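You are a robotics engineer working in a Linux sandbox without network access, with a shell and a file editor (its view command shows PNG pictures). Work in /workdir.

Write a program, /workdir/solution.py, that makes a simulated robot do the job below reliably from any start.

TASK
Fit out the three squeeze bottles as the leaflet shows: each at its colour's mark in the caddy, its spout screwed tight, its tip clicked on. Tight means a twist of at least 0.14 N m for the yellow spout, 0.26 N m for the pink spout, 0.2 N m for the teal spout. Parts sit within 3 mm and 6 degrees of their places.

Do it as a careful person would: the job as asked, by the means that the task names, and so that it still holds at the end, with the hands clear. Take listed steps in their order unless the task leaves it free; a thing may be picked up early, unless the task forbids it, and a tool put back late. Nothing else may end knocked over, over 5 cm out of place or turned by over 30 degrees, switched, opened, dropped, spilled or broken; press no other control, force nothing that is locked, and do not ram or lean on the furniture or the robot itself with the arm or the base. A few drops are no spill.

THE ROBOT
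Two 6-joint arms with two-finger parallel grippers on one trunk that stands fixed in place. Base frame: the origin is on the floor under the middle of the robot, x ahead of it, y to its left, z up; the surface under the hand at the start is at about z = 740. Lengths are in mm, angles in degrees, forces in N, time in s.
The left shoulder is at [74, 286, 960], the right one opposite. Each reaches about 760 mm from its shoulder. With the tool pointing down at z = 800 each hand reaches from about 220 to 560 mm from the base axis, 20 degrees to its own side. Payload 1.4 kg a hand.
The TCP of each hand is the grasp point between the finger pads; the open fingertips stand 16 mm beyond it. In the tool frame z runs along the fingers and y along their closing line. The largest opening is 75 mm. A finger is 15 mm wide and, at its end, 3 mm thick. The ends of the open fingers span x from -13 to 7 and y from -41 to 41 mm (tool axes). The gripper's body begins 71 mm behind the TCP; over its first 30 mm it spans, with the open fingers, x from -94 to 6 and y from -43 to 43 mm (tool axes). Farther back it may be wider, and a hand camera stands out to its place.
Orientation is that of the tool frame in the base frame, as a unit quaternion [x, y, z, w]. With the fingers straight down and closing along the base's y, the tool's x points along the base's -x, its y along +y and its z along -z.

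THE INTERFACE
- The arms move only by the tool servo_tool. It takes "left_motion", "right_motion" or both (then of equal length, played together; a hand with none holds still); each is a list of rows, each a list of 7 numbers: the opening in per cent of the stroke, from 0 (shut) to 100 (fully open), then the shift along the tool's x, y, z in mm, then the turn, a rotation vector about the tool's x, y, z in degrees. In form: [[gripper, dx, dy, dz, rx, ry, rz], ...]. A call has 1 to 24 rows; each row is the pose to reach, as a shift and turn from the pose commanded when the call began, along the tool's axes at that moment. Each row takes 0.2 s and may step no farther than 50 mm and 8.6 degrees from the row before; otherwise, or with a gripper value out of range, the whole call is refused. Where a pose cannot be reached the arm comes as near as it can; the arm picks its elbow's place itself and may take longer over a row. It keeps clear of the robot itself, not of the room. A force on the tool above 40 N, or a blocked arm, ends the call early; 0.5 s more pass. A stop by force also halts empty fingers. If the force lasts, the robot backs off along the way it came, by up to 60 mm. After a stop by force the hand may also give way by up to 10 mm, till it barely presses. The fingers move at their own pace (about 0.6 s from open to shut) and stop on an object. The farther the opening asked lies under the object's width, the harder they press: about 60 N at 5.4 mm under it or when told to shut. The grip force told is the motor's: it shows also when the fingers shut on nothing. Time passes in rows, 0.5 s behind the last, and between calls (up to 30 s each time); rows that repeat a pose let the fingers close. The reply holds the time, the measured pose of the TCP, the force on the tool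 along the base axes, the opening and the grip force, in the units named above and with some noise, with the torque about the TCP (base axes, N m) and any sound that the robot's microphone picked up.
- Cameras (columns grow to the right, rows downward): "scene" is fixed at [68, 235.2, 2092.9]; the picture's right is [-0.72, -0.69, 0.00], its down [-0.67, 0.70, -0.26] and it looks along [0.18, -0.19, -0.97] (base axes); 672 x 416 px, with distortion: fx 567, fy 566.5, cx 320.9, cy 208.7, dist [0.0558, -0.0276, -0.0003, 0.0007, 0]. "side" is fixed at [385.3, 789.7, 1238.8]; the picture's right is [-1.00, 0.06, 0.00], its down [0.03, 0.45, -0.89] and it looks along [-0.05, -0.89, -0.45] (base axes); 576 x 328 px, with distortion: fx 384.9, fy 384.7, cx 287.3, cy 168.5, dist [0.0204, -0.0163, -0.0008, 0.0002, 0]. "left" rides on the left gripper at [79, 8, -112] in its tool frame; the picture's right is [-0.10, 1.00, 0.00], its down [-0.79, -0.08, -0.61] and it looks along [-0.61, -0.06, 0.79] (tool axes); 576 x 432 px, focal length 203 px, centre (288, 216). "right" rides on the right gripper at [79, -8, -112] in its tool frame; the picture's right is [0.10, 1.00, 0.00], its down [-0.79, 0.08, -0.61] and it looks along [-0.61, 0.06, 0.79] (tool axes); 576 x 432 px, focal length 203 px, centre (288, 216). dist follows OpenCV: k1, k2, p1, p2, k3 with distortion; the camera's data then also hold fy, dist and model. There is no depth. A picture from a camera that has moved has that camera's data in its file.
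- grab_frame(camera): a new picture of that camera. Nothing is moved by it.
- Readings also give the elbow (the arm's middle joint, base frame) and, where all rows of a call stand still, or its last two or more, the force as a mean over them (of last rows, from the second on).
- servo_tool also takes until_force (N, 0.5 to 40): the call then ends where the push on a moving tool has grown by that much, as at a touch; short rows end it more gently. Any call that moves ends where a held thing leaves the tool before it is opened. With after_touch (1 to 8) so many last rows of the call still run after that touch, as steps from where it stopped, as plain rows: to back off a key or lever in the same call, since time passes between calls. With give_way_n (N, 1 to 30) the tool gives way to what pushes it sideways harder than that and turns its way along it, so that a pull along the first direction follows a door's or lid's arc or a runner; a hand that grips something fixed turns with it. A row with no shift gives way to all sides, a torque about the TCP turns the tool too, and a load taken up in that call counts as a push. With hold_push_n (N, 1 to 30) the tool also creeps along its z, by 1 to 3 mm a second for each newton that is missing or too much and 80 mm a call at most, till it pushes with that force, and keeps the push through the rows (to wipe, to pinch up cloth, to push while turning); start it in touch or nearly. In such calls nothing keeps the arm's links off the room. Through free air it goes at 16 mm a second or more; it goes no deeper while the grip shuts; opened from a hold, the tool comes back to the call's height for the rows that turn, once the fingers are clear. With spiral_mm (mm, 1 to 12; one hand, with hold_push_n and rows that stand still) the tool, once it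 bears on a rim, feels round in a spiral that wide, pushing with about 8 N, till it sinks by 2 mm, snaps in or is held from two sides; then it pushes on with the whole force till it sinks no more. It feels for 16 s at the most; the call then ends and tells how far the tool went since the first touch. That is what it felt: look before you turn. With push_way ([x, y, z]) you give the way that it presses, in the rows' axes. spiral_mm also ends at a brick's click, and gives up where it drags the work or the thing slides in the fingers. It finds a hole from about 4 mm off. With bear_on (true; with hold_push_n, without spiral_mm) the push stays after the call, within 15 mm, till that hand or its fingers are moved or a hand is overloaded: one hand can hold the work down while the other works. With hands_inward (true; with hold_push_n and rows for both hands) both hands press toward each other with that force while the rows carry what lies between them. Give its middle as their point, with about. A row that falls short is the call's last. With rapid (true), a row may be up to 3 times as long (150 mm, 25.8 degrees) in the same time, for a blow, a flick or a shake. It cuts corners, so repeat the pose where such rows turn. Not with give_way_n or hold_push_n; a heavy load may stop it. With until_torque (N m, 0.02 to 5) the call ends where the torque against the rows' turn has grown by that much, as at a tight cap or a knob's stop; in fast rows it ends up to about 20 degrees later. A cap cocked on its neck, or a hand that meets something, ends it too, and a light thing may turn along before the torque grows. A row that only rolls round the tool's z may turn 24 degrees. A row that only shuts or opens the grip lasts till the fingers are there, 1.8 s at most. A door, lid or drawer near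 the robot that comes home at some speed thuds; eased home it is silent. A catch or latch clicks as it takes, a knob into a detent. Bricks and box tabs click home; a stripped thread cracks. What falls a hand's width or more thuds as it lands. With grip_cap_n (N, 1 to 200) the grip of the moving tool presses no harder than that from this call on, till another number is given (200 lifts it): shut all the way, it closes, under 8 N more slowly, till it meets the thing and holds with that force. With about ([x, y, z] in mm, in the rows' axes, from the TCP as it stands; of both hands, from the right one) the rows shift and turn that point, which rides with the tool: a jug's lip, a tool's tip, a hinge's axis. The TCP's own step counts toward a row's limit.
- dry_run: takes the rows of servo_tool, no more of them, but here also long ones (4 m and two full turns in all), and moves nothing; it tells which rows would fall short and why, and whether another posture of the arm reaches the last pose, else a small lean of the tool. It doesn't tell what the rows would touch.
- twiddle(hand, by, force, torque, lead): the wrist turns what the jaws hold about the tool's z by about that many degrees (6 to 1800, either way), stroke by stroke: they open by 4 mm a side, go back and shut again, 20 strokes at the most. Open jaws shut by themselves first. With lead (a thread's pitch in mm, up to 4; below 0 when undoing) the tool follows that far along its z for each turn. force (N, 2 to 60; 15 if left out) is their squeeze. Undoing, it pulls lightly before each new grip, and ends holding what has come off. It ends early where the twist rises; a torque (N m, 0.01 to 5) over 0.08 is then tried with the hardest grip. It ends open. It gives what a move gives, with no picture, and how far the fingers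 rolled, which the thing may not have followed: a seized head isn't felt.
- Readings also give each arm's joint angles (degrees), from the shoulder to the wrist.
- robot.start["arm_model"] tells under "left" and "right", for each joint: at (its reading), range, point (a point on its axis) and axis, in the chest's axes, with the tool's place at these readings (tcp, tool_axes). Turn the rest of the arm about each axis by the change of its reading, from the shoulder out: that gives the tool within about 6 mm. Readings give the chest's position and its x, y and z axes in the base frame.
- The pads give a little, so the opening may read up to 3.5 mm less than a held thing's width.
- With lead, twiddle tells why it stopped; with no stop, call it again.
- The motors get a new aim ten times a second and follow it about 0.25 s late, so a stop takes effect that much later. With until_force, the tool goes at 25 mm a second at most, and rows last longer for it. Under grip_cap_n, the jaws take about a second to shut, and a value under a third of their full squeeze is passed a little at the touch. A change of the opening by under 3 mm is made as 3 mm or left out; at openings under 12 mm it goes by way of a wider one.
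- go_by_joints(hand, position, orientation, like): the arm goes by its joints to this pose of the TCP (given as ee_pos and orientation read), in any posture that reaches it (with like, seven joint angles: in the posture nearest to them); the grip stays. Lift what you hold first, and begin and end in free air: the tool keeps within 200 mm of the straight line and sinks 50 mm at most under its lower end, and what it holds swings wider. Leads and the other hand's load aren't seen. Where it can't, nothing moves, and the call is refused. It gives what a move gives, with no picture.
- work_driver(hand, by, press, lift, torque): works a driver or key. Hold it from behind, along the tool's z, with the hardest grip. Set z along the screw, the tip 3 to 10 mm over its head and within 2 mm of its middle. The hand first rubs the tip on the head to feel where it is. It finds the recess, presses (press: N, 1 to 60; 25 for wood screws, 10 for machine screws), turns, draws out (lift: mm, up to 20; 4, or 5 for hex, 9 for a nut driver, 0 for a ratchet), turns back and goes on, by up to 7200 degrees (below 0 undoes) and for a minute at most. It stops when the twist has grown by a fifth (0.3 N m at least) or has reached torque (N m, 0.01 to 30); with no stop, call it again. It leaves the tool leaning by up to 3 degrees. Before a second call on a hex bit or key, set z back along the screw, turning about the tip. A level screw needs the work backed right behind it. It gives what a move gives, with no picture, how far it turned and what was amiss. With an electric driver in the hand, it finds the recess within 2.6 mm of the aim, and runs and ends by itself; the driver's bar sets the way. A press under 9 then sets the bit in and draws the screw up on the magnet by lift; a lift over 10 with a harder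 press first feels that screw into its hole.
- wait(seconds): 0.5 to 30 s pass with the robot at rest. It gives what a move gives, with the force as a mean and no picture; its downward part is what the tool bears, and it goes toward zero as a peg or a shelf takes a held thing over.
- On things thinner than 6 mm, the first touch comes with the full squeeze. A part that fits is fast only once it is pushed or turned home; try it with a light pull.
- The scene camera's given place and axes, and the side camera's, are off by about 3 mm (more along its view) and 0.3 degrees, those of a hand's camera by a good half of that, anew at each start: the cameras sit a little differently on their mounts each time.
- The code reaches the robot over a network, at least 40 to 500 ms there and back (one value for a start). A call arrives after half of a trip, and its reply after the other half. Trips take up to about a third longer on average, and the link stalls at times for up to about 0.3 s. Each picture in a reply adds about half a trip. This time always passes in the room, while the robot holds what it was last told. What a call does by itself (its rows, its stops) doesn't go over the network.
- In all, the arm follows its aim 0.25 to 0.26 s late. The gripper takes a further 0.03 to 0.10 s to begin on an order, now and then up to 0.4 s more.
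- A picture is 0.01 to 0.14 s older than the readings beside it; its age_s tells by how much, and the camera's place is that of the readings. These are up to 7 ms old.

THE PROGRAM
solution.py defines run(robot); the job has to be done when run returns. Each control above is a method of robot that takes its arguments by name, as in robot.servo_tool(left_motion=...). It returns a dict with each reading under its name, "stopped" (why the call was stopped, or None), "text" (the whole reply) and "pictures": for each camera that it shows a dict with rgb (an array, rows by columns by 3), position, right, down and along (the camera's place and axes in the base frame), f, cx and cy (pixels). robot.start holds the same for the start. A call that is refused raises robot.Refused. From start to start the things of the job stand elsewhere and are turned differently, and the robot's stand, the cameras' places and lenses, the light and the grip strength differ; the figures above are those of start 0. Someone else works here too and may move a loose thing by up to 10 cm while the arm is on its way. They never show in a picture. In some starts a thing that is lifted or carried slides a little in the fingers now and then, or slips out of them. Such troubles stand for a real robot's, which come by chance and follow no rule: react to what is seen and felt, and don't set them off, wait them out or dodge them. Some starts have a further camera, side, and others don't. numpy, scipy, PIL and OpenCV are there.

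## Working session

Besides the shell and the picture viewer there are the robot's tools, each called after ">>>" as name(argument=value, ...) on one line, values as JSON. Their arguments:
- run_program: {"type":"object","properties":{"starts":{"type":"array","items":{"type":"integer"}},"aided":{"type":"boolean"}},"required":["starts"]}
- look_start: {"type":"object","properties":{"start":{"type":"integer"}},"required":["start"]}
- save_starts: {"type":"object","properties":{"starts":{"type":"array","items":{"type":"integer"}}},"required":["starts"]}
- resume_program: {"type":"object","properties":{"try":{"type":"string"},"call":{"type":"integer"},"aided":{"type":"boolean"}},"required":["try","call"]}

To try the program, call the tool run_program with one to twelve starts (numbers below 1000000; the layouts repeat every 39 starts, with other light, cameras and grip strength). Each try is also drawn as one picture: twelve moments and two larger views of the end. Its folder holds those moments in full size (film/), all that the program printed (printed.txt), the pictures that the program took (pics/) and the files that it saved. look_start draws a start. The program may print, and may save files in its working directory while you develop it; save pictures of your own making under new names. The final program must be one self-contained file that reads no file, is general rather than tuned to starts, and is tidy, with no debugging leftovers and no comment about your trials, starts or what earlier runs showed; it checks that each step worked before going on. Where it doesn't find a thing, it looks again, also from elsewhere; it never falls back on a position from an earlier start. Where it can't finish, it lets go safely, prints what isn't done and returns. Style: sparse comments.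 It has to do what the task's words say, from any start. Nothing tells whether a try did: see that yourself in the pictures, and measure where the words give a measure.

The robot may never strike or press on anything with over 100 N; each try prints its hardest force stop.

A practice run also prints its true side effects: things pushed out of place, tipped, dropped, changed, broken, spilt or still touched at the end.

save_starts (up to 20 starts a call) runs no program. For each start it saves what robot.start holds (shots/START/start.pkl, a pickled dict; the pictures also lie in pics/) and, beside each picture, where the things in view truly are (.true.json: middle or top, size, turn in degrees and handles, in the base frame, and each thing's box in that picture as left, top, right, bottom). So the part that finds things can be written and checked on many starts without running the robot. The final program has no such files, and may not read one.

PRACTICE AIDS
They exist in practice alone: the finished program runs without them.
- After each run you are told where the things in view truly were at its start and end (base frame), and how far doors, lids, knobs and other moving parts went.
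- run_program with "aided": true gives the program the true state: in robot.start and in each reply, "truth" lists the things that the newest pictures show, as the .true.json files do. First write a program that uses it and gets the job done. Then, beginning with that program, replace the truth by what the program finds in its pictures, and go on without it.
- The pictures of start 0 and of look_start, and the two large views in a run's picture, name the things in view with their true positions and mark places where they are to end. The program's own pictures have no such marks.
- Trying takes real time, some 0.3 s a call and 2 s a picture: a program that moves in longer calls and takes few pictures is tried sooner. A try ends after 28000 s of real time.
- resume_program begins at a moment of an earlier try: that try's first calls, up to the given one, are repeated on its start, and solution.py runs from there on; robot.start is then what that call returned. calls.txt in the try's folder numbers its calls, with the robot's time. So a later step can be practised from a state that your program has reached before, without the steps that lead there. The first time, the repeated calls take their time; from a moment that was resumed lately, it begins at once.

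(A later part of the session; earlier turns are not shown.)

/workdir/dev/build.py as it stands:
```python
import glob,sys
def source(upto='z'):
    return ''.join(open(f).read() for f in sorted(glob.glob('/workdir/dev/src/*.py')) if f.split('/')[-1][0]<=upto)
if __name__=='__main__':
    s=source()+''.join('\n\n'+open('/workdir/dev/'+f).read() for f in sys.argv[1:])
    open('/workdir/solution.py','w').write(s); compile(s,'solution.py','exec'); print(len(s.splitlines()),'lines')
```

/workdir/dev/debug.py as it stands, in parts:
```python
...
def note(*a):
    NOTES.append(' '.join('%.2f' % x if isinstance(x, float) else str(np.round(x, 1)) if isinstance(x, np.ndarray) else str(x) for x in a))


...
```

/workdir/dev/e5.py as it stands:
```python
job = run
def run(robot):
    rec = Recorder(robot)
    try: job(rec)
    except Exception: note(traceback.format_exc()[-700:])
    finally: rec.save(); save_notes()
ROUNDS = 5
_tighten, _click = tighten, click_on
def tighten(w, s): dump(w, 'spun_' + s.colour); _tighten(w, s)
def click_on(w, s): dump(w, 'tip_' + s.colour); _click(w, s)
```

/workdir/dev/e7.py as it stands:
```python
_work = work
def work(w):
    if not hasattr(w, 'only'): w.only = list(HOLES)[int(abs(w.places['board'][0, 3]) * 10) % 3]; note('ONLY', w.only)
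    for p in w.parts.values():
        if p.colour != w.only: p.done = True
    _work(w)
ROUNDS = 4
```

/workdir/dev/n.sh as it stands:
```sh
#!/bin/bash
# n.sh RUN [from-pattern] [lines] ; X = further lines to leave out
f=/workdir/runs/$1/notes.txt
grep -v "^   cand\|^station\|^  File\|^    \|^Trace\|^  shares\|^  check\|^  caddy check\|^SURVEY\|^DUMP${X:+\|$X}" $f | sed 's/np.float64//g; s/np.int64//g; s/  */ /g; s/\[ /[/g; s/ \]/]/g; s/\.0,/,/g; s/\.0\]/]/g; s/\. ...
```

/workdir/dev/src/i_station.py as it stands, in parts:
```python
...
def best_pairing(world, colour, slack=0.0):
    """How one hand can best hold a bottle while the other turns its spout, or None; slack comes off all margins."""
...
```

```bash
cd /workdir/dev; cat >> e7.py <<'E'
_t2 = tighten
def tighten(w, s):
    if best_pairing(w, s.colour, 2.5): _t2(w, s)
    else: note('SKIP tighten')
E
python build.py debug.py e5.py e7.py; nohup sh -c 'for i in 1 2 3 4 5 6; do sleep 120; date; uptime; ps aux --sort=-%cpu | head -4 | cut -c1-150; done' > out/load.txt 2>&1 &
```

```text
2713 lines
```

>>> run_program(starts=[1,4,5,6,8,9,10,14,19,20,21,23], aided=true)

```text
start 1: the program ran to its end; ended at 848 s after 470 calls; force stops 0; side effects: none; picture: runs/026_start1/film.png
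truly, at the start (base frame, mm): bottle caddy middle [511.0, 56.0, 767.0], turned 70.0 degrees; yellow squeeze bottle middle [474.0, 229.0, 801.0], turned -117.0 degrees; pink squeeze bottle middle [572.0, 355.0, 762.0], turned -84.0 degrees; teal squeeze bottle middle [353.0, 293.0, 801.0], turned -141.0 degrees; yellow spout middle [460.0, -190.0, 765.0], turned -14.0 degrees; yellow tip middle [420.0, -18.0, 755.0], turned 12.0 degrees; pink spout middle [336.0, -163.0, 765.0], turned 12.0 degrees; pink tip middle [420.0, 148.0, 755.0], turned -22.0 degrees; teal spout middle [448.0, -119.0, 765.0], turned 11.0 degrees; teal tip middle [305.0, 98.0, 746.0], turned -175.0 degrees; bottle board middle [415.0, 60.0, 744.0], turned -90.0 degrees; bottle leaflet middle [737.0, 55.0, 873.0], turned -87.0 degrees
truly, at the end (base frame, mm): bottle caddy middle [406.0, 46.0, 767.0], turned 26.0 degrees; yellow squeeze bottle middle [473.0, 227.0, 801.0], turned -117.0 degrees; pink squeeze bottle middle [572.0, 355.0, 762.0], turned -84.0 degrees; teal squeeze bottle middle [462.0, 72.0, 809.0], turned 150.0 degrees; yellow spout middle [460.0, -190.0, 765.0], turned -14.0 degrees; yellow tip middle [420.0, -18.0, 755.0], turned 12.0 degrees; pink spout middle [336.0, -163.0, 765.0], turned 12.0 degrees; pink tip middle [390.0, 150.0, 755.0], turned 0.0 degrees; teal spout middle [462.0, 72.0, 870.0], turned 49.0 degrees; teal tip middle [462.0, 72.0, 889.0], turned -169.0 degrees
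[ WARN:0@208.560] global loadsave.cpp:1063 imwrite_ Unsupported depth image for selected encoder is fallbacked to CV_8U.
Trouble: the teal tip is not where it was
Trouble: the grip missed the teal tip
Trouble: the left arm was stopped
Trouble: the left arm was stopped
Not done: teal tip

start 4: the program ran to its end; ended at 1027 s after 448 calls; force stops 0; side effects: none; picture: runs/026_start4/film.png
truly, at the start (base frame, mm): bottle caddy middle [443.0, -59.0, 767.0], turned 99.0 degrees; yellow squeeze bottle middle [413.0, 108.0, 801.0], turned -112.0 degrees; pink squeeze bottle middle [441.0, 170.0, 801.0], turned -180.0 degrees; teal squeeze bottle middle [347.0, 238.0, 761.0], turned -2.0 degrees; yellow spout middle [440.0, -374.0, 765.0], turned 59.0 degrees; yellow tip middle [350.0, -150.0, 755.0], turned 21.0 degrees; pink spout middle [243.0, -321.0, 752.0], turned 5.0 degrees; pink tip middle [254.0, -26.0, 746.0], turned 3.0 degrees; teal spout middle [453.0, -258.0, 765.0], turned 33.0 degrees; teal tip middle [313.0, -122.0, 755.0], turned -66.0 degrees; bottle board middle [364.0, -100.0, 744.0], turned -91.0 degrees; bottle leaflet middle [663.0, -62.0, 873.0], turned -78.0 degrees
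truly, at the end (base frame, mm): bottle caddy middle [443.0, -53.0, 767.0], turned 99.0 degrees; yellow squeeze bottle middle [413.0, 108.0, 801.0], turned -112.0 degrees; pink squeeze bottle middle [441.0, 170.0, 801.0], turned -180.0 degrees; teal squeeze bottle middle [433.0, 9.0, 809.0], turned -69.0 degrees; yellow spout middle [440.0, -374.0, 765.0], turned 59.0 degrees; yellow tip middle [357.0, -292.0, 755.0], turned -179.0 degrees; pink spout middle [243.0, -321.0, 752.0], turned 5.0 degrees; pink tip middle [294.0, 25.0, 755.0], turned 25.0 degrees; teal spout middle [433.0, 9.0, 870.0], turned 97.0 degrees; teal tip middle [440.0, -245.0, 755.0], turned -82.0 degrees
[ WARN:0@166.774] global loadsave.cpp:1063 imwrite_ Unsupported depth image for selected encoder is fallbacked to CV_8U.
Trouble: the yellow tip has swung in the fingers
Trouble: the teal spout is not where it was
Trouble: the left arm was stopped
Trouble: the teal tip is not where it was
Not done: teal tip

start 5: the program ran to its end; ended at 994 s after 471 calls; force stops 0; side effects: none; picture: runs/026_start5/film.png
truly, at the start (base frame, mm): bottle caddy middle [451.0, -12.0, 767.0], turned -86.0 degrees; yellow squeeze bottle middle [390.0, 134.0, 801.0], turned 45.0 degrees; pink squeeze bottle middle [433.0, 297.0, 761.0], turned 180.0 degrees; teal squeeze bottle middle [321.0, 304.0, 761.0], turned -178.0 degrees; yellow spout middle [427.0, -284.0, 765.0], turned 114.0 degrees; yellow tip middle [324.0, -110.0, 755.0], turned 101.0 degrees; pink spout middle [319.0, -200.0, 765.0], turned 7.0 degrees; pink tip middle [304.0, 10.0, 746.0], turned 59.0 degrees; teal spout middle [435.0, -198.0, 765.0], turned 35.0 degrees; teal tip middle [372.0, -70.0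, 755.0], turned -5.0 degrees; bottle board middle [415.0, -40.0, 744.0], turned -90.0 degrees
truly, at the end (base frame, mm): bottle caddy middle [411.0, 47.0, 767.0], turned -168.0 degrees; yellow squeeze bottle middle [471.0, 60.0, 809.0], turned 10.0 degrees; pink squeeze bottle middle [433.0, 297.0, 761.0], turned 180.0 degrees; teal squeeze bottle middle [321.0, 304.0, 761.0], turned -178.0 degrees; yellow spout middle [471.0, 60.0, 870.0], turned -51.0 degrees; yellow tip middle [260.0, -172.0, 746.0], turned -36.0 degrees; pink spout middle [319.0, -200.0, 765.0], turned 7.0 degrees; pink tip middle [265.0, -20.0, 746.0], turned 6.0 degrees; teal spout middle [435.0, -198.0, 765.0], turned 35.0 degrees; teal tip middle [256.0, -78.0, 746.0], turned -156.0 degrees
[ WARN:0@158.732] global loadsave.cpp:1063 imwrite_ Unsupported depth image for selected encoder is fallbacked to CV_8U.
Trouble: the teal tip has swung in the fingers
Trouble: the yellow tip is not where it was
Trouble: the yellow tip is not where it was
Trouble: the yellow tip is not where it was
Not done: yellow tip

start 6: the program ran to its end; ended at 1178 s after 516 calls; force stops 0; side effects: none; picture: runs/026_start6/film.png
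truly, at the start (base frame, mm): bottle caddy middle [457.0, 125.0, 767.0], turned 116.0 degrees; yellow squeeze bottle middle [410.0, 267.0, 801.0], turned -91.0 degrees; pink squeeze bottle middle [385.0, 336.0, 801.0], turned -144.0 degrees; teal squeeze bottle middle [310.0, 287.0, 801.0], turned 87.0 degrees; yellow spout middle [345.0, -228.0, 752.0], turned 43.0 degrees; yellow tip middle [287.0, 49.0, 755.0], turned -168.0 degrees; pink spout middle [282.0, -57.0, 765.0], turned -147.0 degrees; pink tip middle [244.0, 219.0, 746.0], turned 179.0 degrees; teal spout middle [347.0, -13.0, 765.0], turned 149.0 degrees; teal tip middle [318.0, 65.0, 755.0], turned -28.0 degrees; bottle board middle [363.0, 103.0, 744.0], turned -91.0 degrees; bottle leaflet middle [684.0, 57.0, 873.0], turned -80.0 degrees
truly, at the end (base frame, mm): bottle caddy middle [369.0, -68.0, 767.0], turned 157.0 degrees; yellow squeeze bottle middle [427.0, -92.0, 809.0], turned -145.0 degrees; pink squeeze bottle middle [385.0, 336.0, 801.0], turned -144.0 degrees; teal squeeze bottle middle [310.0, 287.0, 801.0], turned 87.0 degrees; yellow spout middle [427.0, -92.0, 870.0], turned 78.0 degrees; yellow tip middle [427.0, -92.0, 889.0], turned -1.0 degrees; pink spout middle [452.0, -234.0, 752.0], turned 153.0 degrees; pink tip middle [244.0, 219.0, 746.0], turned 179.0 degrees; teal spout middle [416.0, -363.0, 761.0], turned -85.0 degrees; teal tip middle [295.0, 139.0, 755.0], turned 22.0 degrees
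Trouble: the teal spout is not where it was
[ WARN:0@473.562] global loadsave.cpp:1063 imwrite_ Unsupported depth image for selected encoder is fallbacked to CV_8U.
Trouble: the right arm was stopped
All three bottles are fitted out.

start 8: the program ran to its end; ended at 1448 s after 698 calls; force stops 0; side effects: none; picture: runs/026_start8/film.png
truly, at the start (base frame, mm): bottle caddy middle [468.0, -70.0, 767.0], turned -76.0 degrees; yellow squeeze bottle middle [485.0, 142.0, 801.0], turned -114.0 degrees; pink squeeze bottle middle [576.0, 237.0, 778.0], turned 120.0 degrees; teal squeeze bottle middle [409.0, 202.0, 801.0], turned 34.0 degrees; yellow spout middle [501.0, -308.0, 765.0], turned 144.0 degrees; yellow tip middle [355.0, -110.0, 758.0], turned -90.0 degrees; pink spout middle [353.0, -231.0, 765.0], turned 16.0 degrees; pink tip middle [386.0, 18.0, 755.0], turned -167.0 degrees; teal spout middle [468.0, -226.0, 765.0], turned 119.0 degrees; teal tip middle [325.0, -68.0, 755.0], turned -88.0 degrees; bottle board middle [415.0, -40.0, 744.0], turned -90.0 degrees
truly, at the end (base frame, mm): bottle caddy middle [465.0, -67.0, 767.0], turned -76.0 degrees; yellow squeeze bottle middle [485.0, 142.0, 801.0], turned -114.0 degrees; pink squeeze bottle middle [465.0, -67.0, 809.0], turned -156.0 degrees; teal squeeze bottle middle [409.0, 202.0, 801.0], turned 34.0 degrees; yellow spout middle [500.0, -310.0, 765.0], turned -129.0 degrees; yellow tip middle [403.0, -349.0, 749.0], turned -118.0 degrees; pink spout middle [465.0, -67.0, 870.0], turned -78.0 degrees; pink tip middle [372.0, -247.0, 758.0], turned -129.0 degrees; teal spout middle [471.0, -225.0, 765.0], turned 30.0 degrees; teal tip middle [326.0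, -70.0, 755.0], turned -78.0 degrees
[ WARN:0@161.151] global loadsave.cpp:1063 imwrite_ Unsupported depth image for selected encoder is fallbacked to CV_8U.
Trouble: the pink tip does not go on
Trouble: the right arm was stopped
Trouble: the left arm was stopped
Trouble: no way to take the pink tip
Not done: pink tip

start 9: the program ran to its end; ended at 1158 s after 525 calls; force stops 0; side effects: none; picture: runs/026_start9/film.png
truly, at the start (base frame, mm): bottle caddy middle [488.0, 43.0, 767.0], turned -89.0 degrees; yellow squeeze bottle middle [540.0, 223.0, 801.0], turned 55.0 degrees; pink squeeze bottle middle [489.0, 320.0, 801.0], turned 81.0 degrees; teal squeeze bottle middle [379.0, 261.0, 801.0], turned 104.0 degrees; yellow spout middle [454.0, -208.0, 765.0], turned 58.0 degrees; yellow tip middle [359.0, -20.0, 755.0], turned 5.0 degrees; pink spout middle [399.0, -159.0, 765.0], turned 1.0 degrees; pink tip middle [385.0, 152.0, 755.0], turned 46.0 degrees; teal spout middle [469.0, -109.0, 765.0], turned -64.0 degrees; teal tip middle [386.0, 19.0, 755.0], turned 58.0 degrees; bottle board middle [453.0, 42.0, 744.0], turned -89.0 degrees; bottle leaflet middle [723.0, 150.0, 873.0], turned -85.0 degrees
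truly, at the end (base frame, mm): bottle caddy middle [441.0, 38.0, 767.0], turned -159.0 degrees; yellow squeeze bottle middle [499.0, 60.0, 809.0], turned 1.0 degrees; pink squeeze bottle middle [490.0, 320.0, 801.0], turned 81.0 degrees; teal squeeze bottle middle [379.0, 261.0, 801.0], turned 103.0 degrees; yellow spout middle [499.0, 60.0, 870.0], turned -153.0 degrees; yellow tip middle [295.0, -26.0, 746.0], turned -147.0 degrees; pink spout middle [399.0, -157.0, 765.0], turned 90.0 degrees; pink tip middle [389.0, 151.0, 755.0], turned -5.0 degrees; teal spout middle [471.0, -108.0, 765.0], turned 25.0 degrees; teal tip middle [296.0, 78.0, 746.0], turned -29.0 degrees
[ WARN:0@190.855] global loadsave.cpp:1063 imwrite_ Unsupported depth image for selected encoder is fallbacked to CV_8U.
Trouble: the yellow tip has swung in the fingers
Trouble: the yellow tip is not where it was
Trouble: the right arm was stopped
Trouble: no way to take the yellow tip
Not done: yellow tip

start 10: the program ran to its end; ended at 981 s after 485 calls; force stops 0; side effects: none; picture: runs/026_start10/film.png
truly, at the start (base frame, mm): bottle caddy middle [435.0, 40.0, 767.0], turned -3.0 degrees; yellow squeeze bottle middle [404.0, 159.0, 801.0], turned 151.0 degrees; pink squeeze bottle middle [419.0, 264.0, 801.0], turned -41.0 degrees; teal squeeze bottle middle [344.0, 253.0, 801.0], turned -149.0 degrees; yellow spout middle [372.0, -233.0, 765.0], turned 165.0 degrees; yellow tip middle [249.0, -6.0, 746.0], turned 157.0 degrees; pink spout middle [289.0, -150.0, 765.0], turned 12.0 degrees; pink tip middle [299.0, 92.0, 755.0], turned 30.0 degrees; teal spout middle [445.0, -96.0, 765.0], turned -83.0 degrees; teal tip middle [304.0, 61.0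, 755.0], turned 8.0 degrees; bottle board middle [365.0, 10.0, 744.0], turned -90.0 degrees; bottle leaflet middle [685.0, -52.0, 873.0], turned -86.0 degrees
truly, at the end (base frame, mm): bottle caddy middle [381.0, 12.0, 767.0], turned 19.0 degrees; yellow squeeze bottle middle [404.0, 159.0, 801.0], turned 151.0 degrees; pink squeeze bottle middle [381.0, 11.0, 809.0], turned -120.0 degrees; teal squeeze bottle middle [344.0, 253.0, 801.0], turned -149.0 degrees; yellow spout middle [373.0, -231.0, 765.0], turned 75.0 degrees; yellow tip middle [420.0, -330.0, 749.0], turned 109.0 degrees; pink spout middle [381.0, 11.0, 870.0], turned -44.0 degrees; pink tip middle [381.0, 11.0, 889.0], turned 64.0 degrees; teal spout middle [448.0, -96.0, 765.0], turned 6.0 degrees; teal tip middle [304.0, 62.0, 755.0], turned 75.0 degrees
[ WARN:0@219.734] global loadsave.cpp:1063 imwrite_ Unsupported depth image for selected encoder is fallbacked to CV_8U.
Trouble: the right arm was stopped
Trouble: the right arm was stopped
Trouble: the left arm was stopped
Trouble: the right arm was stopped
Not done: pink tip

start 14: the program ran to its end; ended at 787 s after 380 calls; force stops 0; side effects: none; picture: runs/026_start14/film.png
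truly, at the start (base frame, mm): bottle caddy middle [439.0, 70.0, 767.0], turned -88.0 degrees; yellow squeeze bottle middle [425.0, 227.0, 801.0], turned -143.0 degrees; pink squeeze bottle middle [386.0, 401.0, 761.0], turned -178.0 degrees; teal squeeze bottle middle [326.0, 280.0, 801.0], turned 171.0 degrees; yellow spout middle [430.0, -242.0, 752.0], turned -92.0 degrees; yellow tip middle [368.0, 31.0, 755.0], turned -18.0 degrees; pink spout middle [337.0, -95.0, 765.0], turned -65.0 degrees; pink tip middle [348.0, 115.0, 755.0], turned 23.0 degrees; teal spout middle [515.0, -77.0, 755.0], turned -73.0 degrees; teal tip middle [316.0, 63.0, 755.0], turned 84.0 degrees; bottle board middle [404.0, 69.0, 744.0], turned -88.0 degrees; bottle leaflet middle [722.0, -46.0, 873.0], turned -80.0 degrees
truly, at the end (base frame, mm): bottle caddy middle [400.0, 55.0, 767.0], turned -157.0 degrees; yellow squeeze bottle middle [425.0, 227.0, 801.0], turned -143.0 degrees; pink squeeze bottle middle [401.0, 56.0, 809.0], turned 82.0 degrees; teal squeeze bottle middle [326.0, 280.0, 801.0], turned 171.0 degrees; yellow spout middle [430.0, -242.0, 752.0], turned -92.0 degrees; yellow tip middle [252.0, -20.0, 746.0], turned 7.0 degrees; pink spout middle [401.0, 56.0, 870.0], turned 92.0 degrees; pink tip middle [347.0, 115.0, 755.0], turned -158.0 degrees; teal spout middle [515.0, -77.0, 756.0], turned -72.0 degrees; teal tip middle [263.0, 129.0, 746.0], turned 1.0 degrees
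[ WARN:0@158.153] global loadsave.cpp:1063 imwrite_ Unsupported depth image for selected encoder is fallbacked to CV_8U.
Trouble: the right arm was stopped
Trouble: the teal tip has swung in the fingers
Trouble: the pink spout is not where it was
Trouble: the right arm was stopped
Not done: pink tip

start 19: the program ran to its end; ended at 1038 s after 504 calls; force stops 0; side effects: none; picture: runs/026_start19/film.png
truly, at the start (base frame, mm): bottle caddy middle [450.0, 60.0, 767.0], turned -90.0 degrees; yellow squeeze bottle middle [597.0, 242.0, 761.0], turned 90.0 degrees; pink squeeze bottle middle [403.0, 403.0, 761.0], turned -178.0 degrees; teal squeeze bottle middle [323.0, 295.0, 801.0], turned 136.0 degrees; yellow spout middle [401.0, -226.0, 756.0], turned 169.0 degrees; yellow tip middle [321.0, 20.0, 755.0], turned 14.0 degrees; pink spout middle [355.0, -135.0, 765.0], turned 15.0 degrees; pink tip middle [328.0, 129.0, 755.0], turned -65.0 degrees; teal spout middle [508.0, -78.0, 765.0], turned -4.0 degrees; teal tip middle [352.0, 80.0, 755.0], turned -78.0 degrees; bottle board middle [415.0, 60.0, 744.0], turned -90.0 degrees; bottle leaflet middle [691.0, -56.0, 873.0], turned -95.0 degrees
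truly, at the end (base frame, mm): bottle caddy middle [415.0, 35.0, 767.0], turned -158.0 degrees; yellow squeeze bottle middle [597.0, 242.0, 761.0], turned 90.0 degrees; pink squeeze bottle middle [403.0, 403.0, 761.0], turned -178.0 degrees; teal squeeze bottle middle [358.0, 12.0, 809.0], turned 54.0 degrees; yellow spout middle [401.0, -226.0, 756.0], turned 169.0 degrees; yellow tip middle [262.0, 63.0, 749.0], turned -74.0 degrees; pink spout middle [355.0, -135.0, 765.0], turned 15.0 degrees; pink tip middle [329.0, 129.0, 755.0], turned -65.0 degrees; teal spout middle [358.0, 12.0, 870.0], turned -117.0 degrees; teal tip middle [358.0, 12.0, 889.0], turned 82.0 degrees
[ WARN:0@198.748] global loadsave.cpp:1063 imwrite_ Unsupported depth image for selected encoder is fallbacked to CV_8U.
Trouble: the teal tip has swung in the fingers
Trouble: the teal tip is not where it was
Trouble: the teal tip has swung in the fingers
Trouble: the right arm was stopped
Not done: teal tip

start 20: the program ran to its end; ended at 881 s after 433 calls; force stops 0; side effects: none; picture: runs/026_start20/film.png
truly, at the start (base frame, mm): bottle caddy middle [450.0, -40.0, 767.0], turned -90.0 degrees; yellow squeeze bottle middle [498.0, 103.0, 801.0], turned 28.0 degrees; pink squeeze bottle middle [474.0, 178.0, 801.0], turned 104.0 degrees; teal squeeze bottle middle [397.0, 147.0, 801.0], turned 74.0 degrees; yellow spout middle [446.0, -359.0, 752.0], turned -152.0 degrees; yellow tip middle [330.0, -99.0, 755.0], turned 0.0 degrees; pink spout middle [326.0, -189.0, 765.0], turned 134.0 degrees; pink tip middle [303.0, -6.0, 746.0], turned 99.0 degrees; teal spout middle [462.0, -173.0, 765.0], turned 180.0 degrees; teal tip middle [353.0, -19.0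, 755.0], turned 30.0 degrees; bottle board middle [415.0, -40.0, 744.0], turned -90.0 degrees; bottle leaflet middle [666.0, -164.0, 873.0], turned -91.0 degrees
truly, at the end (base frame, mm): bottle caddy middle [400.0, -24.0, 767.0], turned -24.0 degrees; yellow squeeze bottle middle [343.0, 1.0, 809.0], turned -29.0 degrees; pink squeeze bottle middle [474.0, 178.0, 801.0], turned 104.0 degrees; teal squeeze bottle middle [397.0, 147.0, 801.0], turned 74.0 degrees; yellow spout middle [343.0, 1.0, 870.0], turned 57.0 degrees; yellow tip middle [343.0, 1.0, 889.0], turned 6.0 degrees; pink spout middle [327.0, -187.0, 765.0], turned 44.0 degrees; pink tip middle [258.0, -75.0, 746.0], turned 22.0 degrees; teal spout middle [381.0, -175.0, 765.0], turned 103.0 degrees; teal tip middle [261.0, 27.0, 746.0], turned -147.0 degrees
[ WARN:0@167.703] global loadsave.cpp:1063 imwrite_ Unsupported depth image for selected encoder is fallbacked to CV_8U.
Trouble: the pink tip has swung in the fingers
Trouble: the teal tip has swung in the fingers
Trouble: the yellow tip is not where it was
Trouble: the left arm was stopped
Not done: yellow tip

start 21: the program ran to its end; ended at 1187 s after 671 calls; force stops 0; side effects: sq yellow spout on the floor; picture: runs/026_start21/film.png
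truly, at the start (base frame, mm): bottle caddy middle [474.0, -92.0, 767.0], turned -80.0 degrees; yellow squeeze bottle middle [576.0, 83.0, 761.0], turned 89.0 degrees; pink squeeze bottle middle [474.0, 183.0, 801.0], turned -37.0 degrees; teal squeeze bottle middle [358.0, 179.0, 801.0], turned 16.0 degrees; yellow spout middle [479.0, -354.0, 765.0], turned -164.0 degrees; yellow tip middle [347.0, -142.0, 758.0], turned -91.0 degrees; pink spout middle [338.0, -224.0, 765.0], turned -76.0 degrees; pink tip middle [296.0, -31.0, 746.0], turned 167.0 degrees; teal spout middle [415.0, -257.0, 765.0], turned 33.0 degrees; teal tip middle [387.0, -69.0, 755.0], turned 17.0 degrees; bottle board middle [408.0, -72.0, 744.0], turned -91.0 degrees
truly, at the end (base frame, mm): bottle caddy middle [424.0, -6.0, 767.0], turned -29.0 degrees; yellow squeeze bottle middle [576.0, 83.0, 761.0], turned 89.0 degrees; pink squeeze bottle middle [474.0, 183.0, 801.0], turned -37.0 degrees; teal squeeze bottle middle [478.0, -38.0, 809.0], turned -29.0 degrees; yellow spout middle [737.0, -843.0, 21.0], turned 157.0 degrees; yellow tip middle [347.0, -142.0, 758.0], turned -91.0 degrees; pink spout middle [341.0, -224.0, 765.0], turned 13.0 degrees; pink tip middle [281.0, -61.0, 746.0], turned 151.0 degrees; teal spout middle [478.0, -38.0, 870.0], turned 144.0 degrees; teal tip middle [478.0, -38.0, 889.0], turned 49.0 degrees
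[ WARN:0@150.303] global loadsave.cpp:1063 imwrite_ Unsupported depth image for selected encoder is fallbacked to CV_8U.
Trouble: no free way for the right arm
Not found: yellow spout
Trouble: the right arm was stopped
Not found: yellow spout
Trouble: the right arm was stopped
Not found: yellow spout
Trouble: the right arm was stopped
Not done: teal tip

start 23: the program ran to its end; ended at 831 s after 439 calls; force stops 0; side effects: none; picture: runs/026_start23/film.png
truly, at the start (base frame, mm): bottle caddy middle [450.0, 60.0, 767.0], turned -90.0 degrees; yellow squeeze bottle middle [513.0, 229.0, 801.0], turned 177.0 degrees; pink squeeze bottle middle [574.0, 294.0, 761.0], turned -94.0 degrees; teal squeeze bottle middle [347.0, 325.0, 801.0], turned 23.0 degrees; yellow spout middle [440.0, -185.0, 765.0], turned -84.0 degrees; yellow tip middle [355.0, -10.0, 758.0], turned -90.0 degrees; pink spout middle [373.0, -155.0, 765.0], turned 107.0 degrees; pink tip middle [376.0, 182.0, 755.0], turned -73.0 degrees; teal spout middle [555.0, -127.0, 751.0], turned 16.0 degrees; teal tip middle [387.0, 31.0, 755.0], turned 17.0 degrees; bottle board middle [415.0, 60.0, 744.0], turned -90.0 degrees; bottle leaflet middle [710.0, 148.0, 873.0], turned -97.0 degrees
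truly, at the end (base frame, mm): bottle caddy middle [398.0, 39.0, 767.0], turned -153.0 degrees; yellow squeeze bottle middle [453.0, 66.0, 809.0], turned 117.0 degrees; pink squeeze bottle middle [574.0, 294.0, 761.0], turned -94.0 degrees; teal squeeze bottle middle [347.0, 325.0, 801.0], turned 23.0 degrees; yellow spout middle [453.0, 66.0, 870.0], turned -68.0 degrees; yellow tip middle [453.0, 66.0, 889.0], turned 92.0 degrees; pink spout middle [376.0, -155.0, 765.0], turned 18.0 degrees; pink tip middle [377.0, 181.0, 755.0], turned -46.0 degrees; teal spout middle [555.0, -127.0, 751.0], turned 16.0 degrees; teal tip middle [253.0, -48.0, 746.0], turned -6.0 degrees
[ WARN:0@191.399] global loadsave.cpp:1063 imwrite_ Unsupported depth image for selected encoder is fallbacked to CV_8U.
Trouble: the right arm was stopped
Trouble: the left arm was stopped
Trouble: the left arm was stopped
Trouble: the left arm was stopped
Not done: yellow tip
```

```bash
cd /workdir/dev; tail -12 out/load.txt; for s in 1 4 5 6 8 9 10 14 19 20 21 23; do echo == $s; grep -h "TROUBLE\|STOPPED" ../runs/026_start$s/notes.txt | cut -c1-150; done
```

```text
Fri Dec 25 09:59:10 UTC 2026
 09:59:11 up  7:21,  0 users,  load average: 1.92, 2.83, 1.84
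USER       PID %CPU %MEM    VSZ   RSS TTY      STAT START   TIME COMMAND
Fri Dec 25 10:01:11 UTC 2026
 10:01:11 up  7:23,  0 users,  load average: 1.70, 2.42, 1.81
USER       PID %CPU %MEM    VSZ   RSS TTY      STAT START   TIME COMMAND
== 1
TROUBLE the teal tip is not where it was call 222 sight
TROUBLE the grip missed the teal tip call 327 click_on
STOPPED stopped in row 3 (left hand): the arm was blocked; the commanded pose is now the measured one []
TROUBLE the left arm was stopped call 413 bear
STOPPED stopped in row 4 (left hand): the arm was blocked; the commanded pose is now the measured one []
TROUBLE the left arm was stopped call 466 bear
== 4
TROUBLE the yellow tip has swung in the fingers call 71 clear_away
TROUBLE the teal spout is not where it was call 135 sight
STOPPED None ["row 8 (row 8: the arm would meet the robot's body; short by 12.0 mm and 3.0 degrees)"]
TROUBLE the left arm was stopped call 406 pass_through
TROUBLE the teal tip is not where it was call 447 sight
== 5
TROUBLE the teal tip has swung in the fingers call 70 clear_away
TROUBLE the yellow tip is not where it was call 364 sight
TROUBLE the yellow tip is not where it was call 415 sight
TROUBLE the yellow tip is not where it was call 468 sight
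== 6
TROUBLE the teal spout is not where it was call 66 set_down
STOPPED stopped in row 4 (right hand): the arm was blocked; the commanded pose is now the measured one []
TROUBLE the right arm was stopped call 430 bear
== 8
TROUBLE the pink tip does not go on call 466 carry_out
STOPPED None ['row 2 (row 2: the arm would meet the other arm; short by 1.0 mm and 4.0 degrees)']
TROUBLE the right arm was stopped call 521 line
STOPPED None ['row 16 (row 16: the arm would meet the other arm; short by 6.0 mm and 4.0 degrees)']
TROUBLE the left arm was stopped call 661 pass_through
TROUBLE no way to take the pink tip call 697 work
== 9
TROUBLE the yellow tip has swung in the fingers call 36 clear_away
TROUBLE the yellow tip is not where it was call 297 set_down
STOPPED None ['row 4 (row 4: the arm would meet the other arm; short by 5.0 mm and 4.0 degrees)']
TROUBLE the right arm was stopped call 366 settle
TROUBLE no way to take the yellow tip call 523 work
== 10
STOPPED stopped in row 24 (right hand): the held thing left the tool; the commanded pose is now the measured one []
TROUBLE the right arm was stopped call 40 pass_through
STOPPED None ['row 7 (row 7: the arm would meet the other arm; short by 5.0 mm and 1.0 degrees)']
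TROUBLE the right arm was stopped call 326 nudge
STOPPED stopped in row 4 (left hand): the arm was blocked; the commanded pose is now the measured one []
TROUBLE the left arm was stopped call 427 bear
STOPPED stopped in row 4 (right hand): the arm was blocked; the commanded pose is now the measured one []
TROUBLE the right arm was stopped call 481 bear
== 14
STOPPED stopped in row 4 (right hand): the held thing left the tool; the commanded pose is now the measured one []
TROUBLE the right arm was stopped call 67 line
TROUBLE the teal tip has swung in the fingers call 106 clear_away
TROUBLE the pink spout is not where it was call 219 sight
STOPPED stopped in row 3 (right hand): the held thing left the tool; the commanded pose is now the measured one []
TROUBLE the right arm was stopped call 374 line
== 19
TROUBLE the teal tip has swung in the fingers call 69 clear_away
TROUBLE the teal tip is not where it was call 294 sight
TROUBLE the teal tip has swung in the fingers call 334 advance
STOPPED stopped in row 4 (right hand): the arm was blocked; the commanded pose is now the measured one []
TROUBLE the right arm was stopped call 500 bear
== 20
TROUBLE the pink tip has swung in the fingers call 43 clear_away
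TROUBLE the teal tip has swung in the fingers call 96 clear_away
TROUBLE the yellow tip is not where it was call 281 set_down
STOPPED stopped in row 4 (left hand): the arm was blocked; the commanded pose is now the measured one []
TROUBLE the left arm was stopped call 429 bear
== 21
TROUBLE no free way for the right arm call 452 go
STOPPED stopped in row 4 (right hand): the arm was blocked; the commanded pose is now the measured one []
TROUBLE the right arm was stopped call 518 bear
STOPPED stopped in row 4 (right hand): the arm was blocked; the commanded pose is now the measured one []
TROUBLE the right arm was stopped call 593 bear
STOPPED stopped in row 4 (right hand): the arm was blocked; the commanded pose is now the measured one []
TROUBLE the right arm was stopped call 667 bear
== 23
STOPPED None ['row 7 (row 7: the arm would meet the other arm; short by 4.0 mm and 0.0 degrees)']
TROUBLE the right arm was stopped call 164 line
STOPPED stopped in row 4 (left hand): the arm was blocked; the commanded pose is now the measured one []
TROUBLE the left arm was stopped call 331 bear
STOPPED stopped in row 4 (left hand): the arm was blocked; the commanded pose is now the measured one []
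TROUBLE the left arm was stopped call 383 bear
STOPPED stopped in row 4 (left hand): the arm was blocked; the commanded pose is now the measured one []
TROUBLE the left arm was stopped call 435 bear
```

```bash
cd /workdir/dev; for s in 1 6 10 19 20 21 23; do echo == $s; X="fitted\|STOPPED" W=150 ./n.sh 026_start$s "^PRESS" 10 | awk '/TROUBLE/{print;exit}{print}'; done
```

```text
== 1
PRESS left 10 -30.00 true [462, 72, 890] y-169 t0 true [462, 73, 870] y49 t0
 press 6 [0.1 1 -1.5] [-1 0 3] 11.80 true [461, 72, 890] y-169 t0 true [462, 73, 870] y49 t0
 press 10 [0.2 1.8 -2.6] [-1 0 7] 11.80 true [461, 72, 890] y-169 t0 true [462, 73, 870] y49 t0
 press 14 [0.1 2 -3.4] [-1 1 11] 11.80 true [461, 72, 889] y-169 t0 true [462, 73, 870] y49 t0
 press 18 [-0 1.9 -5] [1 -0 17] 11.80 snap true [461, 72, 888] y-169 t0 true [461, 72, 870] y49 t0
 press 22 [-0.4 2.4 -6.1] [1 -1 22] 11.80 snap true [461, 72, 888] y-169 t0 true [461, 72, 870] y49 t0
 press 26 [-1.4 3 -8.1] [-0 1 24] 11.80 snap true [461, 73, 888] y-169 t0 true [461, 73, 870] y49 t0
 press 30 [-1.8 3 -9.7] [1 -0 29] 11.80 snap true [461, 72, 888] y-169 t0 true [461, 72, 870] y49 t0
 press 34 [-2.3 3.3 -13.3] [0 0 31] 11.80 snap true [461, 72, 888] y-169 t0 true [461, 72, 870] y49 t0
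TROUBLE the left arm was stopped call 413 bear
== 6
PRESS right 0 30.00 true [426, -93, 890] y-1 t0 true [426, -93, 870] y77 t0
 press 6 [0.3 0.3 -1.2] [-1 -1 2] 11.60 true [427, -92, 890] y-1 t0 true [426, -92, 870] y78 t0
 press 10 [0.9 0.8 -2] [0 -0 8] 11.60 true [427, -92, 890] y-1 t0 true [427, -92, 870] y78 t0
 press 14 [1.1 1.3 -3.4] [0 0 12] 11.60 true [427, -92, 889] y-1 t0 true [427, -92, 870] y78 t0
 press 18 [0.4 1.3 -5] [1 0 17] 11.60 snap true [426, -92, 888] y-1 t0 true [427, -92, 870] y78 t0
 press 22 [0.3 1.2 -6] [2 1 21] 11.60 snap true [426, -92, 888] y-1 t0 true [426, -92, 870] y78 t0
 press 26 [0.3 1 -7.1] [-1 -1 24] 11.60 snap true [426, -92, 888] y-1 t0 true [426, -92, 870] y78 t0
 press 30 [-0.4 0.6 -8.5] [-1 -0 28] 11.60 snap true [426, -92, 888] y-1 t1 true [426, -92, 870] y78 t0
 press 34 [-1.3 0.6 -13.6] [-1 -0 31] 11.60 snap true [426, -92, 888] y-1 t1 true [427, -92, 870] y78 t0
TROUBLE the right arm was stopped call 430 bear
== 10
PRESS left 10 -40.00 true [381, 12, 890] y62 t1 true [381, 11, 870] y-44 t0
 press 6 [-0.7 -0.3 -0.9] [2 -2 6] 11.60 true [381, 12, 890] y62 t0 true [380, 12, 870] y-44 t0
 press 10 [-1.2 -0.2 -1.4] [-1 0 7] 11.60 true [381, 12, 890] y62 t0 true [380, 12, 870] y-44 t0
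 press 14 [-1.2 0 -1.8] [0 0 11] 11.60 true [380, 12, 890] y62 t0 true [380, 12, 870] y-44 t0
 press 18 [-1.6 -0.2 -3.4] [-0 -0 16] 11.60 snap true [380, 12, 889] y62 t0 true [380, 12, 870] y-44 t0
 press 22 [-1.8 -0.4 -4.2] [1 -1 22] 11.60 snap true [380, 12, 889] y62 t0 true [380, 12, 870] y-44 t0
 press 26 [-2.8 0.4 -6.1] [1 0 24] 11.60 snap true [380, 12, 888] y62 t0 true [380, 12, 870] y-44 t0
 press 30 [-3.7 1 -10.1] [1 -0 28] 11.60 snap true [380, 11, 888] y62 t0 true [380, 11, 870] y-44 t0
 press 34 [-4 1 -12.8] [-0 0 32] 11.60 snap true [380, 11, 888] y64 t0 true [380, 12, 870] y-44 t0
TROUBLE the left arm was stopped call 427 bear
== 19
PRESS right 10 40.00 true [358, 11, 890] y84 t1 true [358, 12, 870] y-117 t0
 press 6 [-0.7 -0.1 -0.7] [-1 -1 2] 12.00 true [358, 11, 890] y84 t1 true [358, 12, 870] y-117 t0
 press 10 [-0.6 -0.3 -1.6] [-1 -1 6] 12.00 true [358, 11, 890] y84 t0 true [358, 12, 870] y-117 t0
 press 14 [-0.5 -0.7 -2.6] [0 0 11] 12.00 true [358, 11, 890] y84 t0 true [358, 12, 870] y-117 t0
 press 18 [-0.6 -0.8 -4.1] [1 1 17] 12.00 snap true [358, 11, 888] y84 t0 true [358, 11, 870] y-117 t0
 press 22 [-1.6 -1.4 -6.3] [1 1 22] 12.00 snap true [358, 11, 888] y84 t0 true [358, 11, 870] y-117 t0
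 press 26 [-1.8 -1.7 -7.1] [0 1 25] 12.00 snap true [358, 11, 888] y84 t0 true [358, 11, 870] y-117 t0
 press 30 [-2.6 -2.3 -11.3] [-0 0 29] 12.00 snap true [358, 11, 888] y84 t0 true [358, 11, 870] y-117 t0
 press 34 [-3 -1.9 -13.2] [1 0 32] 12.00 snap true [358, 12, 888] y84 t0 true [358, 12, 869] y-117 t0
TROUBLE the right arm was stopped call 500 bear
== 20
PRESS left 0 -50.00 true [341, 2, 891] y5 t1 true [341, 1, 871] y57 t1
 press 6 [1.6 -2.9 -1.2] [-1 1 1] 11.60 true [342, 0, 890] y5 t0 true [342, 0, 870] y57 t0
 press 10 [1.8 -3.3 -2.3] [0 0 7] 11.60 true [342, 0, 890] y5 t0 true [343, 0, 870] y57 t0
 press 14 [1.8 -3.6 -3.2] [-0 0 11] 11.60 true [342, 0, 890] y5 t0 true [343, 0, 870] y57 t0
 press 18 [2.3 -2.8 -4.9] [1 0 15] 11.60 snap true [343, 0, 889] y5 t0 true [343, 0, 870] y57 t0
 press 22 [2.4 -2.9 -5.8] [1 -1 21] 11.60 snap true [343, 0, 888] y5 t0 true [343, 0, 870] y57 t0
 press 26 [2.3 -1.9 -6.8] [1 -0 25] 11.60 snap true [342, 1, 888] y6 t0 true [342, 1, 870] y57 t0
 press 30 [1.4 -1.6 -8.2] [1 -0 28] 11.60 snap true [342, 1, 888] y6 t0 true [343, 1, 870] y57 t0
 press 34 [1.6 -0.8 -12.2] [0 -0 32] 11.60 snap true [342, 1, 888] y6 t0 true [343, 1, 870] y57 t0
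TROUBLE the left arm was stopped call 429 bear
== 21
PRESS right 20 30.00 true [478, -38, 890] y48 t0 true [478, -38, 870] y144 t0
 press 6 [-0.8 -0.1 -1.3] [-1 -1 3] 11.50 true [478, -38, 890] y48 t0 true [478, -38, 870] y144 t0
 press 10 [-0.8 -0.5 -2.6] [1 0 8] 11.50 true [478, -38, 890] y48 t0 true [478, -38, 870] y144 t0
 press 14 [-1 -1.4 -3.6] [0 0 12] 11.50 true [478, -38, 889] y49 t0 true [478, -38, 870] y144 t0
 press 18 [-1.4 -1.7 -5.6] [-1 0 15] 11.50 snap true [478, -38, 888] y49 t0 true [478, -38, 870] y144 t0
 press 22 [-2 -1.6 -7] [-1 -0 20] 11.50 snap true [478, -38, 888] y49 t0 true [478, -38, 870] y144 t0
 press 26 [-3.6 -1.8 -9.6] [-1 -1 24] 11.50 snap true [478, -38, 888] y49 t0 true [478, -38, 870] y144 t0
 press 30 [-4.9 -1.8 -15.2] [-1 -1 27] 11.50 snap true [478, -38, 888] y49 t0 true [478, -38, 870] y144 t0
TROUBLE the right arm was stopped call 518 bear
== 23
PRESS left 10 -30.00 true [452, 66, 890] y93 t0 true [452, 66, 870] y-67 t0
 press 6 [-0.5 -0.5 -1.5] [3 -2 7] 11.60 true [452, 66, 890] y93 t0 true [452, 66, 870] y-67 t0
 press 10 [-1 -0.7 -2.3] [2 -1 11] 11.60 true [452, 65, 890] y93 t0 true [452, 66, 870] y-67 t0
 press 14 [-1 -0.7 -4.3] [2 -1 14] 11.60 snap true [452, 66, 888] y93 t0 true [452, 66, 870] y-67 t0
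 press 18 [-1.3 -0.2 -5.2] [-0 1 16] 11.60 snap true [452, 66, 888] y93 t0 true [452, 66, 870] y-67 t0
 press 22 [-0.6 -0 -5.9] [-2 1 19] 11.60 snap true [452, 66, 888] y93 t0 true [452, 66, 870] y-67 t0
 press 26 [-1.9 1 -8] [-1 0 23] 11.60 snap true [452, 66, 888] y93 t0 true [452, 66, 870] y-67 t0
 press 30 [-2.3 1.2 -11.7] [-0 0 27] 11.60 snap true [452, 66, 888] y93 t0 true [452, 66, 870] y-67 t0
TROUBLE the left arm was stopped call 331 bear
```

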